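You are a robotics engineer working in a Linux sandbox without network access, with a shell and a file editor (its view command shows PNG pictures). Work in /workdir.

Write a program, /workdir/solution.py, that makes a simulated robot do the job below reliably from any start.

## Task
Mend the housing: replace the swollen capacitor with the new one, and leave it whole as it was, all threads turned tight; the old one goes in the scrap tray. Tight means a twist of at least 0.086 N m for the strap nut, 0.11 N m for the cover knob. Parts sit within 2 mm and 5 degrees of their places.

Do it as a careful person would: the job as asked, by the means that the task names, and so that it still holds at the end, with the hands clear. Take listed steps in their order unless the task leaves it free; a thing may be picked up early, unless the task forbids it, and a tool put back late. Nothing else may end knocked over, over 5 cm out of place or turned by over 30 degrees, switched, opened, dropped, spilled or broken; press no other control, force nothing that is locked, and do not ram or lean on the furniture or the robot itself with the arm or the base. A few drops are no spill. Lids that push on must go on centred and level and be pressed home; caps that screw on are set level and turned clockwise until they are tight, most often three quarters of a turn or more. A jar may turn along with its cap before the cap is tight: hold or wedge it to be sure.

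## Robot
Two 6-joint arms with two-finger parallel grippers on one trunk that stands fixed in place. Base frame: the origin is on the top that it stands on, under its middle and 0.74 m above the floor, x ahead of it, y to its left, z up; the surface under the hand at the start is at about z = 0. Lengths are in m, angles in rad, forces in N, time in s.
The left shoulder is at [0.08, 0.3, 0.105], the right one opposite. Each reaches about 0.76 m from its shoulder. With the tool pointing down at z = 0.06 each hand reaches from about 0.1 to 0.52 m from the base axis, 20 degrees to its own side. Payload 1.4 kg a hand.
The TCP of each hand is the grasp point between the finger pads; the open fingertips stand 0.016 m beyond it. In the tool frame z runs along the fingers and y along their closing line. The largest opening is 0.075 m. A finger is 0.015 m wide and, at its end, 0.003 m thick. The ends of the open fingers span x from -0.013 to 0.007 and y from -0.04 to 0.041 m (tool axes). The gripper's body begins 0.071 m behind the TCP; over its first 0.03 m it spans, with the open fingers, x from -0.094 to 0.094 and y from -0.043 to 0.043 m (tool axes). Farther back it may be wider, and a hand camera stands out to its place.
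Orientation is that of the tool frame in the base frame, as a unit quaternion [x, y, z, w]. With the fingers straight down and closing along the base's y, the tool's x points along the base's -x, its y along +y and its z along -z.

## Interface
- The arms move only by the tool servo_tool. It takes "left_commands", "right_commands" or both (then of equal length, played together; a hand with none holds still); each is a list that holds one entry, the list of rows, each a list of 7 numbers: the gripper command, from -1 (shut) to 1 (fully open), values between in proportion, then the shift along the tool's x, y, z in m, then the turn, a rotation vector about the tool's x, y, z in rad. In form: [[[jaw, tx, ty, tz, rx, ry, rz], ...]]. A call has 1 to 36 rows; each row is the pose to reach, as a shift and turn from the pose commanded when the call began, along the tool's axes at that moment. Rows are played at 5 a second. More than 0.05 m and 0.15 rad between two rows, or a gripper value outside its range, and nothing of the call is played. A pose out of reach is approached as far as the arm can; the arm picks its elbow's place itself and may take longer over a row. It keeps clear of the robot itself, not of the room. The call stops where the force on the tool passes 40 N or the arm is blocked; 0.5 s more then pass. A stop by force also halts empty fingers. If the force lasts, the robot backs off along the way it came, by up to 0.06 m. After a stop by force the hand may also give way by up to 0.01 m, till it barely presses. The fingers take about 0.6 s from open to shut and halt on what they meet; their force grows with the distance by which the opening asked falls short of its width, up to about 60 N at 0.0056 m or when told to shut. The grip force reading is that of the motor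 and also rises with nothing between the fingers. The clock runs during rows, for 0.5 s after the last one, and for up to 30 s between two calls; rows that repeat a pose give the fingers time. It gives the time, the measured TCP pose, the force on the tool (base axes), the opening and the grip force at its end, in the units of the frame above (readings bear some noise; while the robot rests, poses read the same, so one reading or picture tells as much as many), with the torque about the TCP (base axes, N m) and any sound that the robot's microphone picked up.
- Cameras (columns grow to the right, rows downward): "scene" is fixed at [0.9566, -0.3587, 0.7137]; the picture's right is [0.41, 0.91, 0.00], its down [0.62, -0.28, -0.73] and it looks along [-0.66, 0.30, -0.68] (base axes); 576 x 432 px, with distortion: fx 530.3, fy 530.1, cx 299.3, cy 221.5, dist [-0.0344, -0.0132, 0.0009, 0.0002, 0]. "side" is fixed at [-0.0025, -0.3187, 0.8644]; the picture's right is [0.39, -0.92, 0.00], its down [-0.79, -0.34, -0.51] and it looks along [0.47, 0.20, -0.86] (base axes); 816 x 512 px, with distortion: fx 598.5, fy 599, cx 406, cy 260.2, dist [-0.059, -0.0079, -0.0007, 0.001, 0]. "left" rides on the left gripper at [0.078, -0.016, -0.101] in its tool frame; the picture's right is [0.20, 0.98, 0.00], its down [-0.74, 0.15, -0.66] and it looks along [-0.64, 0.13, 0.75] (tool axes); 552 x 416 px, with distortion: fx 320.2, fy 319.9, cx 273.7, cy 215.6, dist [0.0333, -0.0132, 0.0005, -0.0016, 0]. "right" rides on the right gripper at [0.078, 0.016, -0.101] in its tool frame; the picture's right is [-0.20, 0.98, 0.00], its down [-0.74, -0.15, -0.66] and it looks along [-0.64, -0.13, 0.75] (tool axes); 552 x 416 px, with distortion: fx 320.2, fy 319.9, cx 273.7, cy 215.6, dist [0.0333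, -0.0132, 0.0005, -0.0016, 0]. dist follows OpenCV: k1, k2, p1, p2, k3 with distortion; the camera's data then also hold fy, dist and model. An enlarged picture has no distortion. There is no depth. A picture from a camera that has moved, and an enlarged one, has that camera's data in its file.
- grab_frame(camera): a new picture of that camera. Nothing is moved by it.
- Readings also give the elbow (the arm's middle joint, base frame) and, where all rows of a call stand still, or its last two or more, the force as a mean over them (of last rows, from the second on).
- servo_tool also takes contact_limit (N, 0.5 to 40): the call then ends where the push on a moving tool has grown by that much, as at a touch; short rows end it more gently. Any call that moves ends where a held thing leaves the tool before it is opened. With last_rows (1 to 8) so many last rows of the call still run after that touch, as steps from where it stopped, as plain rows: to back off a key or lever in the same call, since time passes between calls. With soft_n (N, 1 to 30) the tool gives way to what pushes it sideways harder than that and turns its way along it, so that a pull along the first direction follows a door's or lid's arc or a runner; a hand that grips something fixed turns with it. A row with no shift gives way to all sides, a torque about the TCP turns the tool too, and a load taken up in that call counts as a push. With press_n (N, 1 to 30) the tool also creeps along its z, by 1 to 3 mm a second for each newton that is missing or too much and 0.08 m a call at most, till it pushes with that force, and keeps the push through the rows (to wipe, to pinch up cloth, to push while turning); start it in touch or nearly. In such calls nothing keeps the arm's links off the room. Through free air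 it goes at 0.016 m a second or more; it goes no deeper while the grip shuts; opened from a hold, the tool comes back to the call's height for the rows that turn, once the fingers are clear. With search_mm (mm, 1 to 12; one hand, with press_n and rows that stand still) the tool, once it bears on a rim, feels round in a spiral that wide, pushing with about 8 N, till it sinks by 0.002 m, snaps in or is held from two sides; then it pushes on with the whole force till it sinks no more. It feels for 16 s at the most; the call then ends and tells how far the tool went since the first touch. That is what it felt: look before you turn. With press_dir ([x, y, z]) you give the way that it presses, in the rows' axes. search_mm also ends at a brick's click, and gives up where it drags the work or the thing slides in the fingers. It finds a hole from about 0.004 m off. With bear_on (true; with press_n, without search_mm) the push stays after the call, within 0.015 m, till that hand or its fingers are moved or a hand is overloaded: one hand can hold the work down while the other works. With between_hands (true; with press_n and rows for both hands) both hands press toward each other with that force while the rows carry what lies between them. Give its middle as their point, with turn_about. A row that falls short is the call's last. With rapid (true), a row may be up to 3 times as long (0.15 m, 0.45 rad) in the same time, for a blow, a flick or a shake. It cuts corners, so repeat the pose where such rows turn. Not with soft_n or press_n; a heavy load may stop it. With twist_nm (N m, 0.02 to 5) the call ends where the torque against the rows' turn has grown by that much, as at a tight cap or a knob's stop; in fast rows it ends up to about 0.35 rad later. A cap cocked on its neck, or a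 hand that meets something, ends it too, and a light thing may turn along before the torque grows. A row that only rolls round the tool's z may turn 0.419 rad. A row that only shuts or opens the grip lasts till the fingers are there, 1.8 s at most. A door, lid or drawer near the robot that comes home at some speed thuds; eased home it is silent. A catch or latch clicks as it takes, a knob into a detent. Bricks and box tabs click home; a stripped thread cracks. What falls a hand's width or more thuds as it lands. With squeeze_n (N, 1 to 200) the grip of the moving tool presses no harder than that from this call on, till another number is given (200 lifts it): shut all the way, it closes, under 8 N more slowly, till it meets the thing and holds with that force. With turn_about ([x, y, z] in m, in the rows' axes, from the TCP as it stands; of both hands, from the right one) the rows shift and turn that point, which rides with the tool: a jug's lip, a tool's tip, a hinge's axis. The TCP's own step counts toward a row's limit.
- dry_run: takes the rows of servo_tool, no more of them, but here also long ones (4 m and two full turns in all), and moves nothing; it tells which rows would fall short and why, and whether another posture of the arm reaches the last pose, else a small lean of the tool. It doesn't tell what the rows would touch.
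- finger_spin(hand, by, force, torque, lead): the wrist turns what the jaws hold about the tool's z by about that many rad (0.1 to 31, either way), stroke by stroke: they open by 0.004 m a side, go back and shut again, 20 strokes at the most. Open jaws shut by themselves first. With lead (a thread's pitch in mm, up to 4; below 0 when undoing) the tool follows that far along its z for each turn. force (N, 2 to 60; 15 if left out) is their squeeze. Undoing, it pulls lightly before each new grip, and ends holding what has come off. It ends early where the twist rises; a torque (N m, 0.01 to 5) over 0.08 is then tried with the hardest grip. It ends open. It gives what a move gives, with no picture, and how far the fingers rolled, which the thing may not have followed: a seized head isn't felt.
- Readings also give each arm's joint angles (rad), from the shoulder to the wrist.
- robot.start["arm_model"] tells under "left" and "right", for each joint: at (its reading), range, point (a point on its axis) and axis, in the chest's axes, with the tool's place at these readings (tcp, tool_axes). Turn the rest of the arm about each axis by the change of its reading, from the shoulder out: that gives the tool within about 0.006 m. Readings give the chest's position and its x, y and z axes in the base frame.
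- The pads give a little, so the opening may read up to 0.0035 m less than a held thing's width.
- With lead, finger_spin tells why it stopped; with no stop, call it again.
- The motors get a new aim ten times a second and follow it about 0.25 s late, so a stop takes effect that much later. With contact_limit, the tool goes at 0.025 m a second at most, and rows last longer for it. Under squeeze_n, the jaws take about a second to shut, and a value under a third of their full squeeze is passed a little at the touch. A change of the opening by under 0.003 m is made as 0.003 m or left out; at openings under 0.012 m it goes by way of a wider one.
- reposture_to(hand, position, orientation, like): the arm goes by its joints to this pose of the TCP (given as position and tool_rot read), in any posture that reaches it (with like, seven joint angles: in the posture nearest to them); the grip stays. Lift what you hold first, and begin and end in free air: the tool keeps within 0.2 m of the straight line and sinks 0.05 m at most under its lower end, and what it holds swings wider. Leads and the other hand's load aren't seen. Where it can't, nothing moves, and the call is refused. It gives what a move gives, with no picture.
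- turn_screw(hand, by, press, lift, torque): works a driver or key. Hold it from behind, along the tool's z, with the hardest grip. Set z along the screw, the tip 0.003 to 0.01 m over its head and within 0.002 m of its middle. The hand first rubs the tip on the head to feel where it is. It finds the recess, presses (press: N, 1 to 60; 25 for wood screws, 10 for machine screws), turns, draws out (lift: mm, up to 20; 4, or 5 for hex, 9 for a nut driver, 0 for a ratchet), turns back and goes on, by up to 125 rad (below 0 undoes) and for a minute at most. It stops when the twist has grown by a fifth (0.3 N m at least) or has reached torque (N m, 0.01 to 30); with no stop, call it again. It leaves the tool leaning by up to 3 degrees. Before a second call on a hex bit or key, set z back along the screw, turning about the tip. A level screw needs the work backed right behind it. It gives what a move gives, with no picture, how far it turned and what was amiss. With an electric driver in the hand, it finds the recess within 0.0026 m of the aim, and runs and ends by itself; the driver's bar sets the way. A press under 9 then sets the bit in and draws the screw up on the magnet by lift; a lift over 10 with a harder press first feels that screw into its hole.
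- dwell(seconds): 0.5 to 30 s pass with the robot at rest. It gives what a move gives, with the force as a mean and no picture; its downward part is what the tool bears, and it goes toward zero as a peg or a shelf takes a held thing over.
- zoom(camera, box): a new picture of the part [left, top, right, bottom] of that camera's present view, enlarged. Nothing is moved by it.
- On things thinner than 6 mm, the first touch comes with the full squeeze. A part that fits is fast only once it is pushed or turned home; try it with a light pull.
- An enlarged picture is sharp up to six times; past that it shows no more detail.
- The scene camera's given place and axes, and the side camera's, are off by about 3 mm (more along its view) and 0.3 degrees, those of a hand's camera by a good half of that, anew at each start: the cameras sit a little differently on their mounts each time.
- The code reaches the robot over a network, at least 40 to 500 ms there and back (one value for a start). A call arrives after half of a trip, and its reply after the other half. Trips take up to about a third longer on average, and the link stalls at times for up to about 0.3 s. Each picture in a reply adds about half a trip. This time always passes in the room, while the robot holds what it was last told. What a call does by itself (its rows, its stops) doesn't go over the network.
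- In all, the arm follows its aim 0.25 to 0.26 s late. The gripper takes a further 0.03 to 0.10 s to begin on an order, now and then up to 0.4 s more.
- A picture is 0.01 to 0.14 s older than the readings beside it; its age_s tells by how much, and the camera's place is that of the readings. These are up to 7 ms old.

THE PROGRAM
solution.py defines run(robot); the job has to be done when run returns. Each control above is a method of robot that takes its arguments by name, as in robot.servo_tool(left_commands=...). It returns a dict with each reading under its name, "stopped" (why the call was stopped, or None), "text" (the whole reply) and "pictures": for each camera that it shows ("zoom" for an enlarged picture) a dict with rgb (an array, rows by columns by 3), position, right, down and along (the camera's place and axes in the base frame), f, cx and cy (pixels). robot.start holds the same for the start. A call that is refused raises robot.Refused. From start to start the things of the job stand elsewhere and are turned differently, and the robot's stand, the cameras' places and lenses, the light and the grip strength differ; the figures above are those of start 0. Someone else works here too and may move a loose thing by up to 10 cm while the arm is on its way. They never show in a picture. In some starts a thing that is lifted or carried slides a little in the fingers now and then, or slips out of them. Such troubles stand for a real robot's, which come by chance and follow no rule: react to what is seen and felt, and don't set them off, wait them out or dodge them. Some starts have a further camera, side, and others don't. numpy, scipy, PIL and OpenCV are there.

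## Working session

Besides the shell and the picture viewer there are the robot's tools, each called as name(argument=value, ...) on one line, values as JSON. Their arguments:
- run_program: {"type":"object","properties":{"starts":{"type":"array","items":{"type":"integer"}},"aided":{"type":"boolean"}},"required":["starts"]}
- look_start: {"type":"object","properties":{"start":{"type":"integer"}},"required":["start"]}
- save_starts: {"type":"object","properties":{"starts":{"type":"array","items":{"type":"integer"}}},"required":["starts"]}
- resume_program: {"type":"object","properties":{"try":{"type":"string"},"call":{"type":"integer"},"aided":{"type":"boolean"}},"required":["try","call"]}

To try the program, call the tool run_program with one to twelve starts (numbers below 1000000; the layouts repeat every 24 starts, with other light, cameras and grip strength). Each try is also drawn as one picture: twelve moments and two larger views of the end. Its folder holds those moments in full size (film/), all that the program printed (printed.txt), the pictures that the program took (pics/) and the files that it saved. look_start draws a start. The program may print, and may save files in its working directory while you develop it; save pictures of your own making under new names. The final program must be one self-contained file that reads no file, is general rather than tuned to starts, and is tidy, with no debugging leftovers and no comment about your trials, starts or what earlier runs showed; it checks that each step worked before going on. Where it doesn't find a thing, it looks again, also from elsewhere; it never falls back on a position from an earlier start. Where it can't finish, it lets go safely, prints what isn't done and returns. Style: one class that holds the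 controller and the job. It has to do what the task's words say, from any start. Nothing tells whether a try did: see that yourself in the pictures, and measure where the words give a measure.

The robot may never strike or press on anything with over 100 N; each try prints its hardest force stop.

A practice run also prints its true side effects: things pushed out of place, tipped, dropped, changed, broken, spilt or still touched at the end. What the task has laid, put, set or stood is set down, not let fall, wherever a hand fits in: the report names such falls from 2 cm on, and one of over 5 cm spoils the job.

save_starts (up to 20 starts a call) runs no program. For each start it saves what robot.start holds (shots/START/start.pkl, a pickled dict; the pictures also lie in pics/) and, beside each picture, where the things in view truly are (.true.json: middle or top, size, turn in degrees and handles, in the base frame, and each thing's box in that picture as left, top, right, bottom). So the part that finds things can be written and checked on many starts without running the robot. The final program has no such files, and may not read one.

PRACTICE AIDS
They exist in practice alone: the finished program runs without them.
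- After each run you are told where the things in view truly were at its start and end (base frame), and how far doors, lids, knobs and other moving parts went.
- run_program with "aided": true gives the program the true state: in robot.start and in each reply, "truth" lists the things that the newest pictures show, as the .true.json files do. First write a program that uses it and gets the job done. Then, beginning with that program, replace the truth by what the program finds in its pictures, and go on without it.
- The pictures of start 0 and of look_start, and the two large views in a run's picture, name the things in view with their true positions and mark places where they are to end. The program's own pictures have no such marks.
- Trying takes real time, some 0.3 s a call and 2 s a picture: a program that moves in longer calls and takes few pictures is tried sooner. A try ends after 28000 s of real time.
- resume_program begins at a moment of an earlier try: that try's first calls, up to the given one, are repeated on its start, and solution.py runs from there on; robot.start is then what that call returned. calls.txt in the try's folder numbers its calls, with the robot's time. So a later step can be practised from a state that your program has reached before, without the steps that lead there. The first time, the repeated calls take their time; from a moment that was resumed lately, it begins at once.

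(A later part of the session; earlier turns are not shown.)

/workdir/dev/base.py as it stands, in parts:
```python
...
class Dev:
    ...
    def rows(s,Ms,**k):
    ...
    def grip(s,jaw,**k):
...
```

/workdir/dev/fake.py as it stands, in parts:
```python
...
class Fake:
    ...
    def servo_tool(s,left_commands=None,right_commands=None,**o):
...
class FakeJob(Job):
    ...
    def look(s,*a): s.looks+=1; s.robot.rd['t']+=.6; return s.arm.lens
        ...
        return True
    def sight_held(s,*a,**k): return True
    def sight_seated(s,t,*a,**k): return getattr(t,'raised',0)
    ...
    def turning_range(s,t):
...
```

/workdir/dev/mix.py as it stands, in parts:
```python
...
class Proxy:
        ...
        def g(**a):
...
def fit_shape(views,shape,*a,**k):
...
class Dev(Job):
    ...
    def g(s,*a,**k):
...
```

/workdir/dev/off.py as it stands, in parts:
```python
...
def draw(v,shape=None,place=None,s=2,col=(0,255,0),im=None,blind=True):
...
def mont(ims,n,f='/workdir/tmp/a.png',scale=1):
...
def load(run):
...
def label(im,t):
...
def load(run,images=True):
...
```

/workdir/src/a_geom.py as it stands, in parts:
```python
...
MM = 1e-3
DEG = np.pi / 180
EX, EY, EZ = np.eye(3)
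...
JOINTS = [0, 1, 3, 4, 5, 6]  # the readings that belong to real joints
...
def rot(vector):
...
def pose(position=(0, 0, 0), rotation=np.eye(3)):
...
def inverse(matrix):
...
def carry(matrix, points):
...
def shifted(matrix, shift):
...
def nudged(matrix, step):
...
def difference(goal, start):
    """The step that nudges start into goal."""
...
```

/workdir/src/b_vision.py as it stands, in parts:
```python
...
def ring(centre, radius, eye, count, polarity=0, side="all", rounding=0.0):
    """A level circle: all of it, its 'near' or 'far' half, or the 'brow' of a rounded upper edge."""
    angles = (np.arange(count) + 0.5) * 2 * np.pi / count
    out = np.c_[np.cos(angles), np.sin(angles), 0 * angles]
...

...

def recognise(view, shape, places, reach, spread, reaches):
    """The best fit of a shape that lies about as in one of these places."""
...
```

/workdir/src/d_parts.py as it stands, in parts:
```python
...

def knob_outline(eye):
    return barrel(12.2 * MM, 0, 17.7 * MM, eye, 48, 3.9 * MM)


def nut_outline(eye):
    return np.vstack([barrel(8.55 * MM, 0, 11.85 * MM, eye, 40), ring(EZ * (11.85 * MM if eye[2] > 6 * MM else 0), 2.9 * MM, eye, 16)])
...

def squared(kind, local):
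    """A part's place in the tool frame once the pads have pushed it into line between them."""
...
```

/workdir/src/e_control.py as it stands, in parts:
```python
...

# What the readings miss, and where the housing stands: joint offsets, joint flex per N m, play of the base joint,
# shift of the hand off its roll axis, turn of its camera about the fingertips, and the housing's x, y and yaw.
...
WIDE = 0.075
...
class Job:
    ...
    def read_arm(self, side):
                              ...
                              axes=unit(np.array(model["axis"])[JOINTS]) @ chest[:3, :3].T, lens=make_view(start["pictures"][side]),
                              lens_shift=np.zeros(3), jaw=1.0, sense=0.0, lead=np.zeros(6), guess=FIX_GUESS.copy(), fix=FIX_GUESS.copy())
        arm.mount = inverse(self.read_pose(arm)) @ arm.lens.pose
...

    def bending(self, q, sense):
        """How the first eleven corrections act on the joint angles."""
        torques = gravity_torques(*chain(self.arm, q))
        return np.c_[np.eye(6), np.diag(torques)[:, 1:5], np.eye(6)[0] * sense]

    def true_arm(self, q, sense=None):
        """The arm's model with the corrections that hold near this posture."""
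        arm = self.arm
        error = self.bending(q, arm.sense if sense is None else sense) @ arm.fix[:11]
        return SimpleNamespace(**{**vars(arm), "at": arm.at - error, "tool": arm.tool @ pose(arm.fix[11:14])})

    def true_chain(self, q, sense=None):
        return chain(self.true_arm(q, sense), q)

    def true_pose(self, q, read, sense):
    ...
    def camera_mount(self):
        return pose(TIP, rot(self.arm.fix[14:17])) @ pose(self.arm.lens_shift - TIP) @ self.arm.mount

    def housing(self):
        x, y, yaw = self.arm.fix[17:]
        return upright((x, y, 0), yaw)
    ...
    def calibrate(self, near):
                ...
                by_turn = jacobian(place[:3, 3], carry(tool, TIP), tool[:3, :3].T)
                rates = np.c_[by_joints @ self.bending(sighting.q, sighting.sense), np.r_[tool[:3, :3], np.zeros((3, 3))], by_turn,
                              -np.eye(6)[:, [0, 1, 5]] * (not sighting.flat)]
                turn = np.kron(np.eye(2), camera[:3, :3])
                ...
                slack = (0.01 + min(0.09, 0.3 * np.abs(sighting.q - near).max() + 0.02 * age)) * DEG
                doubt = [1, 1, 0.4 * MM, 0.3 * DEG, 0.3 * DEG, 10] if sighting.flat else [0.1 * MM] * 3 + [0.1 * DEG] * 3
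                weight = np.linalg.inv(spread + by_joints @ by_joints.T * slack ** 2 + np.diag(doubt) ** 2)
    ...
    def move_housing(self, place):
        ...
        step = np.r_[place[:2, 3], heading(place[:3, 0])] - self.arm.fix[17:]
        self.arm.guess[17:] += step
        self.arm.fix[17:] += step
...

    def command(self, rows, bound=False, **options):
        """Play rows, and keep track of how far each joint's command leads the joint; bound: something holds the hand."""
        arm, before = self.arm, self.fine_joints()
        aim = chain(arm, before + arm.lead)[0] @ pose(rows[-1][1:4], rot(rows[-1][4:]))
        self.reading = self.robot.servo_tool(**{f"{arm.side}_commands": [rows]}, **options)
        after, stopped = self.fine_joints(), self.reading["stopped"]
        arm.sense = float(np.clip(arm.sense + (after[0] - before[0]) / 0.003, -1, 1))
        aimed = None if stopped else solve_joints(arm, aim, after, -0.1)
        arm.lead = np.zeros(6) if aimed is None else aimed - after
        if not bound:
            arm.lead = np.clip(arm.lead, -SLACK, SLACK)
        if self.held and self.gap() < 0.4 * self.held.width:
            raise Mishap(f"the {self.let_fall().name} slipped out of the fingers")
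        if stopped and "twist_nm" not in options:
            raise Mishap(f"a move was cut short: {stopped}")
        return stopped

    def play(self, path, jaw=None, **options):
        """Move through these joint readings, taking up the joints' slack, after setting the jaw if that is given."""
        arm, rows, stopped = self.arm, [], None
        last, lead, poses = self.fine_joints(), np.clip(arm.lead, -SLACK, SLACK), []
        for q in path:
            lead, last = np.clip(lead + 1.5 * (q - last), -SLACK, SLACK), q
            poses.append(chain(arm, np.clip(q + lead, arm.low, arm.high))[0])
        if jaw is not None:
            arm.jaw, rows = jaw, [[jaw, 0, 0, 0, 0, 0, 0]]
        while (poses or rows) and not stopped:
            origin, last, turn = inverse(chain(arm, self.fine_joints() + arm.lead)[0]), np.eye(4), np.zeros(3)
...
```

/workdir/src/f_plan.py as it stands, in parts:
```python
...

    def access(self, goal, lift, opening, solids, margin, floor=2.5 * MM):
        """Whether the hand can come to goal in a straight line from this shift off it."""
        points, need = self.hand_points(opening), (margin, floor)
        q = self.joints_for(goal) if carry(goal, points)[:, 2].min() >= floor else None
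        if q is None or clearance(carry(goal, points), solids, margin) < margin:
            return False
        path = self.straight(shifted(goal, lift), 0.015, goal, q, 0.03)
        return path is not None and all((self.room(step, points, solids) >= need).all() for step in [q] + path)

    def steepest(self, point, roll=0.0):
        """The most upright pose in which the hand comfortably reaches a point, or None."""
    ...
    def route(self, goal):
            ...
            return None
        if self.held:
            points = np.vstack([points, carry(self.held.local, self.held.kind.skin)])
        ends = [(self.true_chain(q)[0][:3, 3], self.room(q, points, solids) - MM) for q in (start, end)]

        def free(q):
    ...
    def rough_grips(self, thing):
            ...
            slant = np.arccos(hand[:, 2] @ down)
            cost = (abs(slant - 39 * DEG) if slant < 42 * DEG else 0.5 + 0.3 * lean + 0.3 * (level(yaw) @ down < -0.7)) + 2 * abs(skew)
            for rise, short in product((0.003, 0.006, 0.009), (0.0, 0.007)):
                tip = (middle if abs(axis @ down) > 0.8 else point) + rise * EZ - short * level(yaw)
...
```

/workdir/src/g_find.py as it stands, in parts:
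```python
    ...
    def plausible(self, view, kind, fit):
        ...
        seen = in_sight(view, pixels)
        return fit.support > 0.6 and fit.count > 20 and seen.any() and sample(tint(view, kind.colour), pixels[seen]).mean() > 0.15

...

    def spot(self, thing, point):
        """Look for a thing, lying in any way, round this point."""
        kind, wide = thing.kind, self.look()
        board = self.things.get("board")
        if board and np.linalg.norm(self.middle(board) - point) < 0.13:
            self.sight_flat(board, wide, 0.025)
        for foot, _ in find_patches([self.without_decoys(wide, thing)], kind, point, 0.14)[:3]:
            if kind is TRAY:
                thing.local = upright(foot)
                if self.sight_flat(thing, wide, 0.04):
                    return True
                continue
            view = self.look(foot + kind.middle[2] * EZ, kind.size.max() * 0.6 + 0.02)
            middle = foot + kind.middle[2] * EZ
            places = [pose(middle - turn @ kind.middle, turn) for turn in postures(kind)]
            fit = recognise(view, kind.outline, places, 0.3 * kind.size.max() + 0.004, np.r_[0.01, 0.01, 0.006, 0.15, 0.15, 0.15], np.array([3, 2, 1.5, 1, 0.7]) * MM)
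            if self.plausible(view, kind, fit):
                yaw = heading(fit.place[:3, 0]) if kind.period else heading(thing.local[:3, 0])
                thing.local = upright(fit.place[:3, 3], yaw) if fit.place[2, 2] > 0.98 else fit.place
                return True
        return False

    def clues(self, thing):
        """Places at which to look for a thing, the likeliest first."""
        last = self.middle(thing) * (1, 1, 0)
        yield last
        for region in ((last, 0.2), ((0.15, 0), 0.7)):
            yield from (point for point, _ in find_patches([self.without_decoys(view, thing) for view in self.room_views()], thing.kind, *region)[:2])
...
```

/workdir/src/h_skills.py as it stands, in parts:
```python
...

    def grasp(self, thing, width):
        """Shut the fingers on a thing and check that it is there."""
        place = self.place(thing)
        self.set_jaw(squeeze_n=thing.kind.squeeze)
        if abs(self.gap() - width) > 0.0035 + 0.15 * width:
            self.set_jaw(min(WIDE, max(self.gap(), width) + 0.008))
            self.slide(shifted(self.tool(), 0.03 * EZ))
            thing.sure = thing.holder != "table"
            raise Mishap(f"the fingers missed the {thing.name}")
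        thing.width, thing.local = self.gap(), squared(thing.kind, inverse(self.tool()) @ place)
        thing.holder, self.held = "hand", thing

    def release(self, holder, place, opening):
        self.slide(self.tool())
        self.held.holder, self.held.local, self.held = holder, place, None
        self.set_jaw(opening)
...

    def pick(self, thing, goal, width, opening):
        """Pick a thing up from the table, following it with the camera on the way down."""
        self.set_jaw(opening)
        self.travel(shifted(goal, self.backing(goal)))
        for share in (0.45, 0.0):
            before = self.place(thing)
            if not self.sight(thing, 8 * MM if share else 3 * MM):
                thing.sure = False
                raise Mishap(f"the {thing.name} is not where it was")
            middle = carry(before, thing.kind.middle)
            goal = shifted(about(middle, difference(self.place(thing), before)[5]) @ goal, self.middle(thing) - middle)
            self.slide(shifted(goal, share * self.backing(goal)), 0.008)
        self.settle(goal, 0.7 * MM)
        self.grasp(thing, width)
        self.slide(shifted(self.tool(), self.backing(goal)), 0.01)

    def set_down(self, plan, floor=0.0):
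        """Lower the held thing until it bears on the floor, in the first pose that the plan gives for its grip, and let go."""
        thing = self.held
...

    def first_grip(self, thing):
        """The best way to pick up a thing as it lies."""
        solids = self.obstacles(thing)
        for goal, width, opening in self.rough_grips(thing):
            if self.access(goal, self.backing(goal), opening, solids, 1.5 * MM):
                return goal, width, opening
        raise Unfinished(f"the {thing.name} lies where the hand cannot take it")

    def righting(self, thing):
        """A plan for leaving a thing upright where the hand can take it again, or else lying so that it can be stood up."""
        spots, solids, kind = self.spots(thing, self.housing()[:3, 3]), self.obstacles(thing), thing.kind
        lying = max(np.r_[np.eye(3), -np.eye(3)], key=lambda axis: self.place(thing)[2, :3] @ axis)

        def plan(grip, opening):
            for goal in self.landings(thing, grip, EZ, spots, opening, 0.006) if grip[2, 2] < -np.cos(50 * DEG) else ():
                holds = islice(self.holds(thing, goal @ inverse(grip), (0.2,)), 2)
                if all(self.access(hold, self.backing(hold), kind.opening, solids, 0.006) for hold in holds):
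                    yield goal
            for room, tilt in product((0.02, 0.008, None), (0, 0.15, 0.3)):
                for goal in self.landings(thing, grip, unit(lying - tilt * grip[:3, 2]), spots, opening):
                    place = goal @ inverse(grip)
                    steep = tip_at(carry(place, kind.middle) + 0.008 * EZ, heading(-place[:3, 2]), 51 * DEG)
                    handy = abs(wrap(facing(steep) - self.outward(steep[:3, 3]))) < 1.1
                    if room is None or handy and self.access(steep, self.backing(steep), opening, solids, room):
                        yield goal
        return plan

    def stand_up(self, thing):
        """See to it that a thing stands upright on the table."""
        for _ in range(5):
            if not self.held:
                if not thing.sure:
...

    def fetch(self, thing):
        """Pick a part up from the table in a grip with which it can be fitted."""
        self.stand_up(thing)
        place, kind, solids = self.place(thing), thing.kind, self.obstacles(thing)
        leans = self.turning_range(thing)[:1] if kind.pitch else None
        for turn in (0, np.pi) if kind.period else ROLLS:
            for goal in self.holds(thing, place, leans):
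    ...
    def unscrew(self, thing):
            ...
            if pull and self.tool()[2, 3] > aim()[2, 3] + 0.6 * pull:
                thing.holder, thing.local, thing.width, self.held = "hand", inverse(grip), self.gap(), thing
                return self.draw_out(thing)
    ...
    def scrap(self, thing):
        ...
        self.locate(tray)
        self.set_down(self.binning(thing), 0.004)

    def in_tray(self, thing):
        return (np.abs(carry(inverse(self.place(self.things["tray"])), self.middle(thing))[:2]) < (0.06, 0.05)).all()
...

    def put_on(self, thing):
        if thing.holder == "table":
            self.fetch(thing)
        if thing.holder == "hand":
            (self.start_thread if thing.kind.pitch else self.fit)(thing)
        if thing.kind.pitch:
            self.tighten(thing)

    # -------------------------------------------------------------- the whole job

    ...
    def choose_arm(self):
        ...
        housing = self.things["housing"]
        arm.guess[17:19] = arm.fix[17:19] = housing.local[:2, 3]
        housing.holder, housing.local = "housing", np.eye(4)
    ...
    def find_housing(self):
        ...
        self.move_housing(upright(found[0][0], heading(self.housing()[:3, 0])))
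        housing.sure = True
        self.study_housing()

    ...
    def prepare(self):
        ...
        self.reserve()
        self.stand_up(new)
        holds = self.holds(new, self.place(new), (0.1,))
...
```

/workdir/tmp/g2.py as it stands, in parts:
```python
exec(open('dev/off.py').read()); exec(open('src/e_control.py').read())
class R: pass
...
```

View /workdir/tmp/a.png

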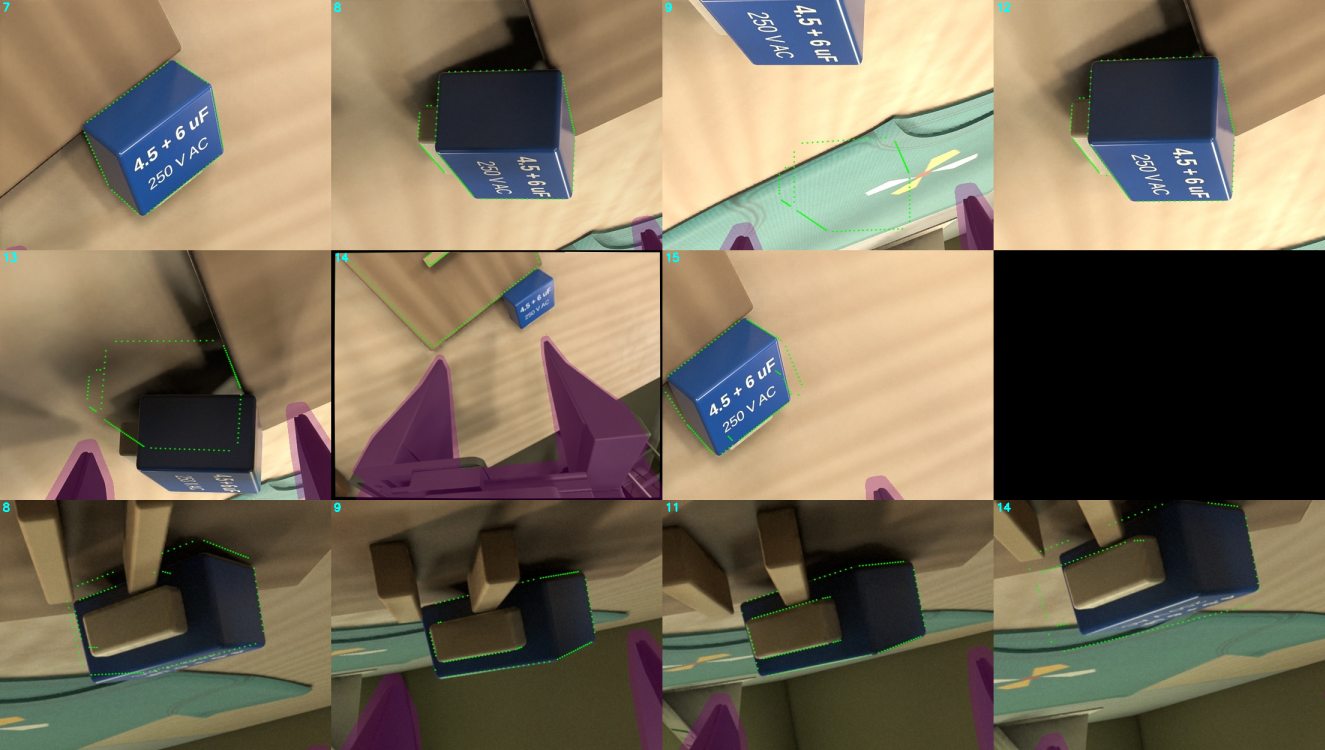

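```bash
cd /workdir; cat > tmp/q.py <<'E'
exec(open('/workdir/dev/off.py').read()); np.set_printoptions(precision=3)
d=load(sys.argv[1],False); h=d.arm.side; ev=[]
for c in d.calls:
    if int(sys.argv[2])<=c['n']<=int(sys.argv[3]):
        r=c['rd']; ev.append((c['n'],'t%.1f n%d'%(r['t'],len(c['rows'])),np.array(r[h+'_joint angles'])[JOINTS],np.array(r[h+'_position']),'lean %.0f'%(np.arccos(-c['tool'][2,2])/DEG),[l[:150] for l in r['text'].split('\n') if 'reach' in l or 'short' in l]))
for n,v in d.views.items():
    if int(sys.argv[2])<=v.call<=int(sys.argv[3]): ev.append((v.call,'view',n,v.read[:3,3]))
for e in sorted(ev,key=lambda e:e[0]): print(*e)
print(d.arm.low,d.arm.high)
E
python3 tmp/q.py 031_start19 15 38; sed -n 20,30p runs/031_start19/calls.txt | cut -c1-200; ls runs/031_start19/pics | sed -n 20,40p | tr '\n' ' '
```

```text
15 t20.2 n1 [ 0.168  0.483  1.133  1.468  1.585 -0.054] [ 0.416 -0.244  0.145] lean 1 []
16 t24.2 n15 [0.143 0.871 0.883 0.731 1.532 1.667] [ 0.669 -0.162  0.102] lean 35 []
17 view 6 [ 0.669 -0.163  0.103]
18 view 7 [ 0.669 -0.163  0.103]
19 t27.1 n1 [0.141 0.873 0.888 0.723 1.532 1.672] [ 0.67  -0.163  0.102] lean 35 []
20 t30.8 n14 [0.147 1.14  0.466 0.698 1.342 0.026] [ 0.7   -0.167  0.076] lean 46 []
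21 view 8 [ 0.7   -0.167  0.076]
24 t33.0 n1 [0.145 1.141 0.466 0.698 1.344 0.026] [ 0.7   -0.167  0.075] lean 46 []
25 t34.1 n2 [0.152 1.023 0.749 0.476 1.361 0.047] [ 0.701 -0.165  0.07 ] lean 49 []
26 view 9 [ 0.7   -0.164  0.061]
29 t36.3 n1 [0.152 1.038 0.756 0.475 1.36  0.047] [ 0.699 -0.165  0.058] lean 48 []
30 t40.1 n14 [0.124 0.784 1.021 0.667 1.524 1.693] [ 0.659 -0.173  0.11 ] lean 35 []
31 view 10 [ 0.659 -0.173  0.111]
32 view 11 [ 0.659 -0.174  0.11 ]
33 t43.0 n1 [0.124 0.782 1.023 0.672 1.524 1.696] [ 0.658 -0.173  0.11 ] lean 35 []
34 t46.6 n14 [0.141 1.098 0.508 0.686 1.339 0.03 ] [ 0.698 -0.169  0.088] lean 47 []
35 view 12 [ 0.697 -0.168  0.088]
36 t48.6 n5 [0.154 1.216 0.391 0.689 1.347 0.035] [ 0.708 -0.161  0.059] lean 47 []
37 view 13 [ 0.706 -0.161  0.054]
[-2.583 -1.536  0.035 -1.536  0.035 -2.059] [3.019 2.059 3.054 1.536 3.107 2.059]
20 30.8 s servo_tool
21 30.9 s zoom
22 31.2 s grab_frame
23 31.5 s grab_frame
24 33.0 s servo_tool
25 34.1 s servo_tool
26 34.3 s zoom
27 34.6 s grab_frame
28 34.8 s grab_frame
29 36.3 s servo_tool
30 40.1 s servo_tool
012_zoom.png 014_zoom.json 014_zoom.png 015_scene.json 015_scene.png 016_side.json 016_side.png 020_right.json 020_right.png 021_zoom.json 021_zoom.png 025_zoom.json 025_zoom.png 026_scene.json 026_scene.png 027_side.json 027_side.png 030_zoom.json 030_zoom.png 031_scene.json 031_scene.png 
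```

```bash
cd /workdir; cp -r src tmp/src_ctx5; cat > tmp/e1.py <<'E'
exec(open('tmp/ed.py').read())
s=open('src/e_control.py').read()
a=s.index('# What the readings miss'); b=s.index('SLACK =')
s=s[:a]+'''# What the readings miss, and where the housing stands: the joints' offsets, ripple and play, the shift and tilt of the arm's
# foot, the shift of the hand off its roll axis, the turn of its camera about the fingertips, and the housing's x, y and yaw.
BEND, FOOT, HAND, CAMERA, SITE = slice(0, 19), slice(19, 24), slice(24, 27), slice(27, 30), slice(30, 33)
FIX_DOUBT = np.r_[np.r_[1.2, 1.2, 1.2, 2, 2, 3, [0.25] * 12, 0.05] * DEG, [5 * MM] * 3, [0.7 * DEG] * 2,
                  MM, MM, 0.3 * MM, [0.2 * DEG] * 3, 4 * MM, 4 * MM, 0.05]
FLEX = np.array([0, 0.05, 0.12, 0.33, 1.1, 0]) * DEG  # how far each joint gives for each N m
PLAY = np.array([-0.12, 0, 0, 0, 0, 0]) * DEG  # how far each joint stays behind its motor
'''+s[b:]
open('src/e_control.py','w').write(s)
sub('e','guess=FIX_GUESS.copy(), fix=FIX_GUESS.copy())','guess=0 * FIX_DOUBT, fix=0 * FIX_DOUBT)')
redef('e','bending','''
    def bending(self, q, sense):
        """How the corrections of the joints act on their angles."""
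        return np.c_[np.eye(6), np.diag(np.sin(2 * q)), np.diag(np.cos(2 * q)), np.eye(6)[0] * sense]
''')
redef('e','true_arm','''
    def true_arm(self, q, sense=None):
        """The arm's model with the corrections that hold near this posture."""
        arm, sense = self.arm, self.arm.sense if sense is None else sense
        error = FLEX * gravity_torques(*chain(arm, q)) + PLAY * sense + self.bending(q, sense) @ arm.fix[BEND]
        foot = nudged(pose(arm.points[0]), np.r_[arm.fix[FOOT], 0]) @ pose(-arm.points[0])
        return SimpleNamespace(at=arm.at - error, points=carry(foot, arm.points), axes=arm.axes @ foot[:3, :3].T,
                               tool=foot @ arm.tool @ pose(arm.fix[HAND]), low=arm.low, high=arm.high)
''')
sub('e','self.arm.fix[14:17]','self.arm.fix[CAMERA]')
sub('e','self.arm.fix[17:]','self.arm.fix[SITE]',0)
sub('e','self.arm.guess[17:]','self.arm.guess[SITE]',0)
sub('h','arm.guess[17:19] = arm.fix[17:19] = housing.local[:2, 3]','arm.guess[SITE] = arm.fix[SITE] = (*housing.local[:2, 3], 0)')
sub('e','''                rates = np.c_[by_joints @ self.bending(sighting.q, sighting.sense), np.r_[tool[:3, :3], np.zeros((3, 3))], by_turn,
                              -np.eye(6)[:, [0, 1, 5]] * (not sighting.flat)]''','''                by_tilt = jacobian(place[:3, 3], points[:1], np.eye(3)[:2])
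                rates = np.c_[by_joints @ self.bending(sighting.q, sighting.sense), np.eye(6)[:, :3], by_tilt,
                              np.eye(6)[:, :3] @ tool[:3, :3], by_turn, -np.eye(6)[:, [0, 1, 5]] * (not sighting.flat)]''')
sub('e','[1, 1, 0.4 * MM, 0.3 * DEG, 0.3 * DEG, 10]','[1, 1, 0.7 * MM, 0.5 * DEG, 0.5 * DEG, 10]')
redef('e','command','''
    def command(self, rows, bound=False, **options):
        """Play rows, and keep track of how far each joint's command leads the joint; bound: something holds the hand."""
        arm, before = self.arm, self.fine_joints()
        aim = chain(arm, before + arm.lead)[0] @ pose(rows[-1][1:4], rot(rows[-1][4:]))
        self.reading = self.robot.servo_tool(**{f"{arm.side}_commands": [rows]}, **options)
        stopped = self.reading["stopped"]
        aimed = None if stopped else solve_joints(arm, aim, self.joints(), -0.1)
        if not stopped and (aimed is None or aimed[2] < STRETCHED or not bound and (np.abs(aimed - self.joints()) > SLACK + 0.02).any()):
            self.come_to_rest()
        after = self.fine_joints()
        arm.sense = float(np.clip(arm.sense + (after[0] - before[0]) / 0.003, -1, 1))
        arm.lead = np.zeros(6) if aimed is None else aimed - after
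        if not bound:
            arm.lead = np.clip(arm.lead, -SLACK, SLACK)
        if self.held and self.gap() < 0.4 * self.held.width:
            raise Mishap(f"the {self.let_fall().name} slipped out of the fingers")
        if stopped and "twist_nm" not in options:
            raise Mishap(f"a move was cut short: {stopped}")
        return stopped

    def come_to_rest(self):
        for _ in range(6):
            before, self.reading = self.value("position"), self.robot.dwell(seconds=0.5)
            if np.linalg.norm(self.value("position") - before) < 0.8 * MM:
                break
''')
sub('e','ROLLS =','STRETCHED = 0.9  # the angle of the elbow under which the arm is slow to settle\nROLLS =')
E
python3 tmp/e1.py; cat > tmp/t6.py <<'E'
exec(open('dev/fake.py').read())
np.set_printoptions(precision=1,suppress=True,linewidth=190)
for run,start in (('031_start8',8),('031_start12',12),('031_start6',6),('031_start19',19)):
    d=load(run,False); A=d.arm; j=Job(Fake(start)); j.arm=j.arms[A.side]; j.arm.lens_shift=A.lens_shift; j.arm.mount=A.mount; j.arm.guess[SITE]=j.arm.fix[SITE]=A.guess[17:]
    if start==8: j.arm.guess[SITE][:2]=j.arm.fix[SITE][:2]=(.208,.048)
    h=np.array(d.truth['brown switch housing']['centre'])*(1,1,0); out=[]
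    for s in d.sightings:
        def err():
            P=j.true_pose(s.q,s.read,s.sense)@j.camera_mount()@s.seen; p=np.array([0,-.02,.06])
            return P[:3,3]*1e3 if s.flat else (carry(P,p)-carry(j.housing(),p))*1e3
        a=err(); j.sightings.append(s); j.calibrate(s.q); b=err()
        if s.flat or len(j.sightings)<9: print(' F'[s.flat],a,b,'mis %.0f'%s.misfit,'housing err',(j.housing()[:3,3]-h)*1e3)
        if not s.flat: out.append(np.r_[a,b,s.misfit])
    x=j.arm.fix; o=np.array(out[4:] or out); print(run,'rms',np.sqrt((o**2).mean(0)).round(2).tolist(),x[:6]/DEG,x[FOOT]*np.r_[[1e3]*3,1/DEG,1/DEG],x[HAND]*1e3,x[CAMERA]/DEG,d.truth['spares board']['centre'])
E
python3 tmp/t6.py
```

```text
  [-5.6 -7.9 -2.5] [-0. -0. -0.] mis 0 housing err [ 1.2 -2.3  0. ]
  [ 2.9  0.5 -0.9] [ 1.1 -0.1 -0.2] mis 5 housing err [ 1.2 -1.6  0. ]
  [-1.7 -1.6  0.3] [ 0.1  0.  -0.1] mis 1 housing err [ 0.4 -0.7  0. ]
  [ 0.3  0.1 -0.8] [ 0.4 -0.  -0.3] mis 2 housing err [ 0.4 -0.4  0. ]
F [-145.4  161.3    7.5] [-141.8  163.6    0.7] mis 2 housing err [-0.5 -0.   0. ]
F [-141.6  163.3    0.8] [-141.2  163.4    0.5] mis 1 housing err [-0.6  0.2  0. ]
  [ 0.9  1.9 -1.4] [ 0.5 -0.  -0.2] mis 4 housing err [-0.4  0.   0. ]
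  [-1.1 -0.4  1.5] [-0.5  0.1  0.2] mis 3 housing err [-0.5  0.3  0. ]
F [ 264.3 -209.4   -3.7] [ 264.8 -210.4   -0.3] mis 0 housing err [-0.6  0.5  0. ]
031_start8 rms [0.45, 0.58, 0.47, 0.17, 0.15, 0.14, 5.28] [-1.2  0.3 -1.7  3.  -1.3 -3.6] [ 4.9 -1.4 -6.1  0.1 -0.8] [1.2 0.5 0. ] [0.1 0.2 0. ] [-0.139, 0.166, 0.01]
  [ 4.6 -0.4 -1.4] [-0.1 -0.1  0. ] mis 0 housing err [ 4.5 -0.   0. ]
  [-2.9  2.5 -0. ] [-0.5 -0.9  0.1] mis 1 housing err [ 4.1 -0.1  0. ]
  [ 1.  -0.6  2.1] [ 0.  -0.2  0.3] mis 5 housing err [ 4.  -1.4  0. ]
  [-0.1  0.  -0.3] [-0.1 -0.  -0. ] mis 0 housing err [ 4.1 -1.2  0. ]
F [ 231.3 -205.     2.8] [ 230.6 -204.4    0.1] mis 1 housing err [ 4.2 -1.4  0. ]
  [0.8 0.8 0.3] [0.2 0.2 0. ] mis 0 housing err [ 4.1 -1.1  0. ]
  [-0.5  0.3  0.4] [-0.   0.   0.1] mis 1 housing err [ 4. -1.  0.]
  [-0.7 -0.2  0.1] [-0.3 -0.1  0.1] mis 2 housing err [ 3.9 -0.9  0. ]
F [241.6 364.4  -1.2] [241.7 366.1  -1.1] mis 10 housing err [ 4.1 -2.3  0. ]
031_start12 rms [0.62, 0.42, 0.4, 0.17, 0.1, 0.14, 4.32] [-0.9  0.  -1.7  0.7 -2.5  4.2] [ 0.5  5.6 -5.   0.9 -0.6] [0.1 0.4 0.1] [-0.2  0.3 -0. ] [0.227, -0.203, 0.01]
  [ 5.9  9.7 -5. ] [-0.2 -0.  -0. ] mis 0 housing err [-3.7 -4.8  0. ]
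  [0.1 2.2 0.2] [-0.2  0.2  0.2] mis 3 housing err [-4.4 -4.6  0. ]
  [-0.6 -0.5 -0.2] [ 0. -0. -0.] mis 0 housing err [-4.2 -4.4  0. ]
  [ 0.2  0.5 -0. ] [ 0.3 -0.  -0. ] mis 1 housing err [-4.2 -4.4  0. ]
F [704.5 -90.5  -0.9] [704.9 -90.   -0. ] mis 0 housing err [-4.1 -4.5  0. ]
F [708.9 -88.3   6.2] [708.  -88.8   1.1] mis 14 housing err [-3.7 -4.3  0. ]
031_start6 rms [2.97, 5.0, 2.51, 0.2, 0.11, 0.11, 1.82] [-0.7 -0.1 -0.3  2.1  0.1 -0.2] [ 2.4 -1.3  3.5 -0.2  0.4] [ 0.8  1.3 -0. ] [ 0.  -0.1 -0. ] [0.706, -0.083, 0.01]
  [-0.3 -2.9 -3.9] [-0.2 -0.  -0. ] mis 0 housing err [1.3 2.3 0. ]
  [-0.1  4.7 -0.1] [-0.8  0.2  0.1] mis 2 housing err [0.1 2.6 0. ]
  [ 0.  -0.8 -0.3] [ 0.1 -0.1 -0.1] mis 1 housing err [0.1 2.6 0. ]
  [-0.5  0.2 -0.6] [ 0.2 -0.1 -0. ] mis 2 housing err [-0.3  2.5  0. ]
F [657.  -96.1   1.5] [654.6 -97.5  -0.1] mis 6 housing err [-0.6  2.5  0. ]
F [659.9 -91.5   3.4] [659.1 -92.1   2.6] mis 3 housing err [-0.5  2.5  0. ]
F [657.9 -93.2  -8.8] [660.7 -93.1  -0.3] mis 2 housing err [-0.6  2.5  0. ]
031_start19 rms [0.3, 2.77, 1.96, 0.41, 0.11, 0.06, 1.46] [-0.4 -0.7 -0.   1.8 -0.9  0.9] [ 8.7  0.1  4.7 -0.2  0.1] [ 1.4  1.6 -0. ] [ 0.1 -0.2 -0. ] [0.657, -0.094, 0.01]
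```

```bash
cd /workdir; cat > tmp/e2.py <<'E'
exec(open('tmp/ed.py').read())
sub('b','def recognise(','''def track(view, shape, place, reach, spread):
    """The best fit of a shape that lies within reach of this place."""
    reaches = np.array([2.5, 1.5, 1, 0.7]) * MM
    starts = [place] + [slide_shape(view, shape, place, share * reach)[0] for share in (1, 0.5)]
    return max((fit_shape([view], shape, start, spread, reaches, place) for start in starts), key=lambda fit: fit.support)


def recognise(''')
redef('d','knob_outline','''
def knob_outline(eye):
    bore = ring(CENTRE, 4.2 * MM, eye, 28 if eye[2] < -0.02 else 0)
    return np.vstack([barrel(12.2 * MM, 0, 17.7 * MM, eye, 48, 3.9 * MM), bore])
''')
sub('b','angles = (np.arange(count) + 0.5) * 2 * np.pi / count','angles = (np.arange(count) + 0.5) / count * 2 * np.pi')
redef('g','sight','''
    def sight(self, thing, reach=0.012):
        """Look at a thing on the table and take up its place; tells whether it is still there."""
        place, kind = self.place(thing), thing.kind
        view = self.look(self.middle(thing), kind.size.max() * 0.6 + 0.008 + reach / 2)
        erect, rise = self.standing(thing), min(0.06 * kind.size.max(), 0.003)
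        spread = np.r_[0.008, 0.008, rise, 1e-3, 1e-3, 0.1] if erect else np.r_[0.006, 0.006, 0.004, 0.04, 0.04, 0.06]
        fit = track(view, self.showing(thing), place, reach, spread)
        if not self.plausible(view, kind, fit):
            return False
        if fit.count > 25:
            thing.local = upright(fit.place[:3, 3], heading(fit.place[:3, 0])) if erect else fit.place
        return True

    def showing(self, thing):
        """The shape of a thing on the table, less what its neighbours hide."""
        middle, kind = self.middle(thing)[None], thing.kind
        near = [solid for solid in self.obstacles(thing) if kind.size.min() * 0.6 < distances(middle, solid)[0] < 0.1]
        return screened(kind.outline, self.place(thing), near)

    def in_view(self, thing, goal):
        """Whether the hand's camera sees most of a thing on its way down to this pose."""
        eye = carry(inverse(self.place(thing)) @ goal, self.arm.mount[:3, 3])
        return len(self.showing(thing)(eye)) > 0.75 * len(thing.kind.outline(eye))
''')
sub('g','fit.support > 0.6 and fit.count > 20 and seen.any()','fit.support > 0.65 and seen.any()')
redef('g','sight_held','''
    def sight_held(self):
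        """See how the thing lies in the fingers; tells whether that is clear."""
        thing, kind = self.held, self.held.kind
        view = self.look(self.middle(thing), kind.size.max() * 0.6 + 0.012)
        view.pose, pads = self.camera_mount(), np.array([0, 0, 0.01])
        firm, loose = np.r_[2 * MM, 0.4 * MM, MM, 0.003, 0.03, 0.003], np.r_[4 * MM, 1.5 * MM, 4 * MM, 0.08, 0.12, 0.08]
        prior = squared(kind, thing.local) if thing.square else thing.local
        fits = [fit_shape([view], kind.outline, prior, firm if thing.square else loose, np.array([2, 1.2, 0.8, 0.6]) * MM)]
        if fits[0].support < 0.85:
            for turn, skew in product((0, 0.15, -0.15, 0.35, -0.35, 0.6, -0.6), (0,) if thing.square else (0, 0.25, -0.25)):
                place = pose(pads, rot(EY * turn) @ rot(self.tool()[2, :3] * skew)) @ pose(-pads) @ prior
                start = slide_shape(view, kind.outline, place, 8 * MM)[0]
                spread = loose * (1, 0.5, 1, 0.1, 1, 0.1) if thing.square else loose
                fits.append(fit_shape([view], kind.outline, start, spread, np.array([3, 2, 1, 0.6]) * MM, place))
            fits[0].support += 0.06
        fit = max(fits, key=lambda entry: entry.support * (entry.count > 20))
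        if fit.support > 0.65:
            thing.local = fit.place
        return fit.support > 0.65
''')
redef('g','spot','''
    def spot(self, thing, point):
        """Look for a thing, lying in any way, round this point."""
        kind, wide = thing.kind, self.look()
        board = self.things.get("board")
        if board and np.linalg.norm(self.middle(board) - point) < 0.13:
            self.sight_flat(board, wide, 0.025)
        for foot, _ in find_patches([self.without_decoys(wide, thing)], kind, point, 0.14)[:3]:
            if kind is TRAY:
                thing.local = upright(foot)
                if self.sight_flat(thing, wide, 0.04):
                    return True
                continue
            middle, fits = foot + kind.middle[2] * EZ, []
            while len(fits) < 2 and not (fits and fits[0].support > 0.9):
                view = self.look(middle, kind.size.max() * 0.6 + 0.02)
                fit = find_posture(view, kind, middle)
                if not self.plausible(view, kind, fit):
                    break
                fits.append(fit)
                middle = carry(fit.place, kind.middle)
            if fits:
                place = max(fits, key=lambda entry: entry.support).place
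                thing.local = upright(place[:3, 3], heading(place[:3, 0])) if place[2, 2] > 0.98 else place
                return True
        return False
''')
sub('d','def squared(','''def find_posture(view, kind, middle):
    """The best fit of a part that lies in any way about this point."""
    places = [pose(middle - turn @ kind.middle, turn) for turn in postures(kind)]
    spread, reaches = np.r_[0.01, 0.01, 0.006, 0.15, 0.15, 0.15], np.array([3, 2, 1.5, 1, 0.7]) * MM
    erect, tumbled = ([place for place in places if (place[2, 2] > 0.99) == up] for up in (True, False))
    fits = [recognise(view, kind.outline, group, 0.3 * kind.size.max() + 0.004, spread, reaches) for group in (erect, tumbled) if group]
    return max(fits, key=lambda fit: (fit.count > 25) * (fit.support + 0.04 * (fit.place[2, 2] > 0.98)))


def squared(''')
E
python3 tmp/e2.py; cat > tmp/t8.py <<'E'
exec(open('dev/fake.py').read())
np.set_printoptions(precision=1,suppress=True,linewidth=190)
ims=[]
for run,L in (('031_start8',((7,CAPACITOR,.02),(11,CAPACITOR,.02),(19,CAPACITOR,.012),(53,CAPACITOR,.018),(68,NUT,.006),(89,KNOB,.009),(94,KNOB,.009))),('031_start19',((7,CAPACITOR,.018),(15,CAPACITOR,.018))),('031_start6',((7,CAPACITOR,.018),(17,CAPACITOR,.018))),('031_start12',((7,CAPACITOR,.018),))):
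    d=load(run)
    for n,k,z in L:
        v=d.views[n]; m=back_project(v,v.size/2,k.middle[2]); t=time.time()
        for it in range(2):
            f=find_posture(v,k,m); m=carry(f.place,k.middle)
            print(run,n,'%.2f'%f.support,f.count,'tilt %.0f'%(np.arccos(f.place[2,2])/DEG),m*1e3,end=' | ')
        if k is KNOB:
            for R in (np.eye(3),rot(EX*np.pi)): g=recognise(v,k.outline,[pose(m-R@k.middle,R)],.008,np.r_[0.01, 0.01, 0.006, 0.15, 0.15, 0.15], np.array([3, 2, 1.5, 1, 0.7]) * MM); print('%.2f'%g.support,end=' ')
        print('%.1f'%(time.time()-t)); ims.append(label(draw(v,k.outline,f.place,s=1),n))
mont(ims,4,scale=.55)
E
python3 tmp/t8.py
```

```text
031_start8 7 0.97 136 tilt 100 [-110.3  167.1   21.9] | 031_start8 7 0.99 136 tilt 100 [-109.3  167.6   24.3] | 1.4
031_start8 11 0.95 136 tilt 99 [-105.2  170.6   19.9] | 031_start8 11 0.94 135 tilt 97 [-103.8  171.4   23. ] | 1.4
031_start8 19 0.94 137 tilt 92 [321.8  55.9  12.9] | 031_start8 19 0.94 137 tilt 92 [321.8  55.8  12.8] | 1.5
031_start8 53 0.89 102 tilt 6 [328.4  49.3  19.7] | 031_start8 53 0.88 102 tilt 4 [330.7  48.8  17.1] | 1.4
031_start8 68 0.84 97 tilt 2 [139.  125.2   6. ] | 031_start8 68 0.85 97 tilt 2 [139.  125.2   5.9] | 0.3
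031_start8 89 0.92 72 tilt 4 [293.5 110.    7.7] | 031_start8 89 0.92 72 tilt 4 [293.5 110.    7.6] | 0.94 0.73 0.3
031_start8 94 0.96 73 tilt 2 [319.2  60.4  10.9] | 031_start8 94 0.97 73 tilt 2 [319.1  60.4  10.9] | 0.94 0.75 0.3
031_start19 7 0.99 102 tilt 66 [ 703.2 -161.2   14.5] | 031_start19 7 0.99 102 tilt 66 [ 703.2 -161.2   14.5] | 1.3
031_start19 15 0.23 102 tilt 9 [ 707.9 -156.9   16.2] | 031_start19 15 0.62 120 tilt 166 [ 691.5 -156.4    5.8] | 1.3
031_start6 7 0.92 115 tilt 97 [730.6 -67.   22.7] | 031_start6 7 0.94 115 tilt 97 [730.6 -67.   22.7] | 1.4
031_start6 17 0.82 119 tilt 88 [759.5 -64.8  17.6] | 031_start6 17 0.83 119 tilt 88 [760.  -65.   16.9] | 1.4
031_start12 7 0.99 118 tilt 90 [ 273.6 -224.3   19.1] | 031_start12 7 0.99 118 tilt 90 [ 273.6 -224.3   19.1] | 1.5
```

```bash
cd /workdir; cat > tmp/e3.py <<'E'
exec(open('tmp/ed.py').read())
sub('g','''                thing.local = upright(place[:3, 3], heading(place[:3, 0])) if place[2, 2] > 0.98 else place
''','''                yaw = heading((place if kind.period else thing.local)[:3, 0])
                thing.local = upright(place[:3, 3], yaw) if place[2, 2] > 0.98 else place
''')
redef('h','grasp','''
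    def grasp(self, thing, width):
        """Shut the fingers on a thing and check that it is there; a thing that lies tumbled may be caught askew."""
        place, size = self.place(thing), thing.kind.size
        self.set_jaw(squeeze_n=thing.kind.squeeze)
        thing.square = abs(self.gap() - width) < 0.002 + 0.04 * width
        if not (thing.square or not self.standing(thing) and 0.8 * size.min() < self.gap() < np.linalg.norm(size)):
            self.set_jaw(min(WIDE, max(self.gap(), width) + 0.008))
            self.slide(shifted(self.tool(), 0.03 * EZ if thing.holder == "housing" else self.backing(self.tool())))
            thing.sure = thing.holder != "table"
            raise Mishap(f"the fingers missed the {thing.name}")
        local = inverse(self.tool()) @ place
        thing.width, thing.local = self.gap(), squared(thing.kind, local) if thing.square else local
        thing.holder, thing.ready, self.held = "hand", False, thing
''')
redef('h','pick','''
    def pick(self, thing, goal, width, opening):
        """Pick a thing up from the table, following it with the camera on the way down."""
        self.set_jaw(opening)
        self.travel(shifted(goal, self.backing(goal)))
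        for share, reach in ((0.45, 0.014), (0.0, 0.006)):
            before = self.place(thing)
            if not self.sight(thing, reach):
                thing.sure = False
                raise Mishap(f"the {thing.name} is not where it was")
            middle = carry(before, thing.kind.middle)
            goal = shifted(about(middle, difference(self.place(thing), before)[5]) @ goal, self.middle(thing) - middle)
            aim = self.within_reach(goal)
            self.slide(shifted(aim, share * self.backing(aim)), 0.008)
        self.settle(aim, 0.7 * MM)
        self.grasp(thing, width)
        self.slide(self.within_reach(shifted(self.tool(), self.backing(aim))), 0.01)
''')
sub('f','    def steepest(','''    def within_reach(self, goal):
        """The goal, drawn in by the few millimetres that bring it and the way to it within the arm's reach."""
        options = (shifted(goal, -step * level(self.outward(goal[:3, 3]))) for step in np.arange(0, 0.011, 0.002))
        return next((option for option in options if self.straight(option, margin=0.02)), goal)

    def steepest(''')
sub('f','''    def access(self, goal, lift, opening, solids, margin, floor=2.5 * MM):
        """Whether the hand can come to goal in a straight line from this shift off it."""
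        points, need = self.hand_points(opening), (margin, floor)
        q = self.joints_for(goal) if carry(goal, points)[:, 2].min() >= floor else None
        if q is None or clearance(carry(goal, points), solids, margin) < margin:
            return False
''','''    def access(self, goal, lift, opening, solids, margin, floor=2.5 * MM, elbow=0.0):
        """Whether the hand can come to goal in a straight line from this shift off it, with the elbow bent by at least this much."""
        points, need = self.hand_points(opening), (margin, floor)
        at_goal = carry(goal, points)
        q = self.joints_for(goal) if at_goal[:, 2].min() >= floor and clearance(at_goal, solids, margin) >= margin else None
        if q is None or q[2] < elbow:
            return False
''')
redef('h','first_grip','''
    def first_grip(self, thing):
        """The best way to pick up a thing as it lies."""
        solids, grips = self.obstacles(thing), self.rough_grips(thing)
        floor = min(0.0, carry(self.place(thing), thing.kind.skin)[:, 2].min()) + 2.5 * MM
        for margin, elbow in ((2 * MM, 0.4), (MM, 0.0)):
            for goal, width, opening in grips:
                if self.access(goal, self.backing(goal), opening, solids, margin, floor, elbow):
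                    return goal, width, opening
        raise Unfinished(f"the {thing.name} lies where the hand cannot take it")

    def fitting_grip(self, thing):
        """A pose in which the hand can take a standing part so as to fit it, and the turn that it will have on its seat; or None."""
        place, kind, solids = self.place(thing), thing.kind, self.obstacles(thing)
        leans = self.turning_range(thing)[:1] if kind.pitch else None
        goals = [goal for goal in self.holds(thing, place, leans)
                 if self.access(goal, self.backing(goal), kind.opening, solids, 2 * MM, place[2, 3] + 2 * MM, 0.4)]
        goals.sort(key=lambda goal: not self.in_view(thing, goal))
        return next(((goal, turn) for turn, goal in product((0, np.pi) if kind.period else ROLLS, goals) if kind.pitch
                     or self.fits_seat(thing, self.home(thing) @ upright(CENTRE, turn) @ inverse(place) @ goal)), None)
''')
redef('h','righting','''
    def righting(self, thing):
        """A plan for leaving a thing upright where the hand can take it again, or else lying so that it can be stood up."""
        spots, solids, kind = self.spots(thing, self.housing()[:3, 3]), self.obstacles(thing), thing.kind
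        back = -thing.local[2, :3] * (1, 1, 0)
        lying = max((EX, -EX, EY, -EY), key=lambda axis: axis @ back) if kind.period else unit(back)

        def plan(grip, opening):
            firm = thing.square and grip[2, 2] < -np.cos(50 * DEG)
            for goal in self.landings(thing, grip, EZ, spots, opening, 0.006) if firm else ():
                holds = self.holds(thing, goal @ inverse(grip), (0.2,))
                free = (self.access(hold, self.backing(hold), kind.opening, solids, 0.006) for hold in holds)
                if all(free) if kind.period else any(free):
                    yield goal
            for room, tilt in product((0.02, 0.008, None), (0, 0.15, 0.3)):
                for goal in self.landings(thing, grip, unit(lying - tilt * grip[:3, 2]), spots, opening):
                    place = goal @ inverse(grip)
                    steep = tip_at(carry(place, kind.middle) + 0.008 * EZ, heading(-place[:3, 2]), 51 * DEG)
                    handy = abs(wrap(facing(steep) - self.outward(steep[:3, 3]))) < 1.1
                    if room is None or handy and self.access(steep, self.backing(steep), opening, solids, room):
                        yield goal
        return plan
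''')
redef('h','stand_up','''
    def stand_up(self, thing, handy):
        """See to it that a thing stands upright where handy finds a use for it, and give what that finds."""
        for _ in range(6):
            if not self.held:
                if not thing.sure:
                    self.locate(thing)
                if self.standing(thing) and (found := handy(thing)):
                    return found
                self.pick(thing, *self.first_grip(thing))
                self.sight_held()
            self.set_down(self.righting(thing))
            thing.sure = thing.sure and self.sight(thing)
        raise Mishap(f"the {thing.name} does not stay upright")
''')
redef('h','fetch','''
    def fetch(self, thing):
        """Pick a part up from the table in a grip with which it can be fitted."""
        goal, thing.turn = self.stand_up(thing, self.fitting_grip)
        self.pick(thing, goal, thing.kind.width, thing.kind.opening + 0.004)
''')
redef('h','put_on','''
    def put_on(self, thing):
        if thing.holder != "housing":
            self.fetch(thing)
            (self.start_thread if thing.kind.pitch else self.fit)(thing)
        if thing.kind.pitch:
            self.tighten(thing)
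        self.reserved.pop(thing.name, None)
''')
sub('h','thing.holder, thing.ready, self.held = "hand", False, thing','thing.holder, self.held = "hand", thing')
sub('h','thing.holder, thing.local, thing.width, self.held = "hand", inverse(grip), self.gap(), thing','thing.holder, thing.local, thing.width, thing.square, self.held = "hand", inverse(grip), self.gap(), True, thing')
sub('h','self.stand_up(new)','self.stand_up(new, lambda thing: self.reach(self.middle(thing)) < 0.45)')
sub('h','''        self.set_down(self.binning(thing), 0.004)
''','''        self.set_down(self.binning(thing), 0.004)
        self.reserved.pop(thing.name, None)
''')
sub('h','''        housing.sure = True
        self.study_housing()''','''        if self.held:
            self.park()
        housing.sure = True
        self.study_housing()''')
sub('f','''            cost = (abs(slant - 39 * DEG) if slant < 42 * DEG else 0.5 + 0.3 * lean + 0.3 * (level(yaw) @ down < -0.7)) + 2 * abs(skew)
''','''            cost = abs(slant - 39 * DEG) if slant < 42 * DEG else 0.5 + 0.3 * lean + 0.3 * (level(yaw) @ down < -0.7)
            cost = {1: abs(lean - 0.8), -1: abs(lean - 0.2)}.get(int(down[2] / 0.8), cost) + 2 * abs(skew)
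''')
E
python3 tmp/e3.py; sed -n 70,110p dev/fake.py; cat tmp/f.sh; nproc
```

```text
            p=s.housing(); s.move_housing(upright(p[:3,3],s.T['brown switch housing']['yaw']*DEG)); s.things['cover'].seat=inverse(s.housing())@p@s.things['cover'].seat; s.yaw_known=True
        return True
    def sight(s,t,reach=0):
        s.looks+=1
        if t.local[2,2]>.99: t.local=upright(t.local[:3,3],heading(t.local[:3,0]))
        return True
    def sight_held(s,*a,**k): return True
    def sight_seated(s,t,*a,**k): return getattr(t,'raised',0)
    def spot(s,t,point):
        if t.name=='new capacitor' and not getattr(t,'seen',0): t.local=true_place(s.T[t.name],t.kind); t.seen=1
        return True
    def release(s,holder,place,opening):
        t=s.held; T=s.tool()
        if holder=='table': s.log.append('%s>r%.0f%s'%(t.name[:3],s.reach(place[:3,3])*1000,'' if place[2,2]>.99 else 'L%.0f'%(np.arccos(place[2,2])/DEG)))
        super().release(holder,place,opening)
    def pick(s,t,goal,w,o):
        if t.local[2,2]<.99: s.log.append('[r%.0f l%.0f ro%.0f s%.0f o%.0f]'%(s.reach(goal[:3,3])*1000,np.arccos(-goal[2,2])/DEG,wrap(facing(goal)-s.outward(goal[:3,3]))/DEG,np.arccos(-goal[:3,2]@t.local[:3,2])/DEG,o*1000))
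        super().pick(t,goal,w,o)
    def turning_range(s,t):
        r=super().turning_range(t); x='%s:%.2f/%.1f'%(t.name[-2:],r[0],r[2]-r[1])
        if x not in s.log: s.log.append(x)
        return r
    def attempt(s,step,*a):
        import traceback
        def f(*a):
            try: return step(*a)
            except Mishap as e: print('  at',step.__name__,*[x.name for x in a],'>'.join(f.name for f in traceback.extract_tb(e.__traceback__)[1:]),e); raise Unfinished('mishap')
        return super().attempt(f,*a)
if __name__=='__main__':
    import traceback
    for k in map(int,sys.argv[1:]):
        j=FakeJob(k)
        try:
            for _,st,*n in j.steps(): j.attempt(st,*[j.things[x] for x in n])
            res='OK'
        except Unfinished as e: res=f'UNFINISHED {e}'
        except Exception: res=' '.join(f.name for f in traceback.extract_tb(sys.exc_info()[2]))+' '+traceback.format_exc()[-200:]
        print(k,j.arm.side[0],res,'| sim %.0f calls %d cpu %.0f |'%(j.robot.rd['t'],j.robot.n,time.time()-j.t0),' '.join(j.log),flush=True)
        pickle.dump({k:v for k,v in vars(j).items() if k not in('robot','things','held')},open('/workdir/tmp/fake.pkl','wb')) if 0 else 0
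export OMP_NUM_THREADS=1; cd /workdir; a=(); b=(); i=0
for k in "$@"; do if ((i%2)); then b+=($k); else a+=($k); fi; ((i++)); done
(timeout 560 python3 dev/fake.py "${a[@]}" | uniq | cut -c1-700 > tmp/fa.txt & timeout 560 python3 dev/fake.py "${b[@]}" | uniq | cut -c1-700 > tmp/fb.txt; wait); cat tmp/fa.txt tmp/fb.txt
2
```

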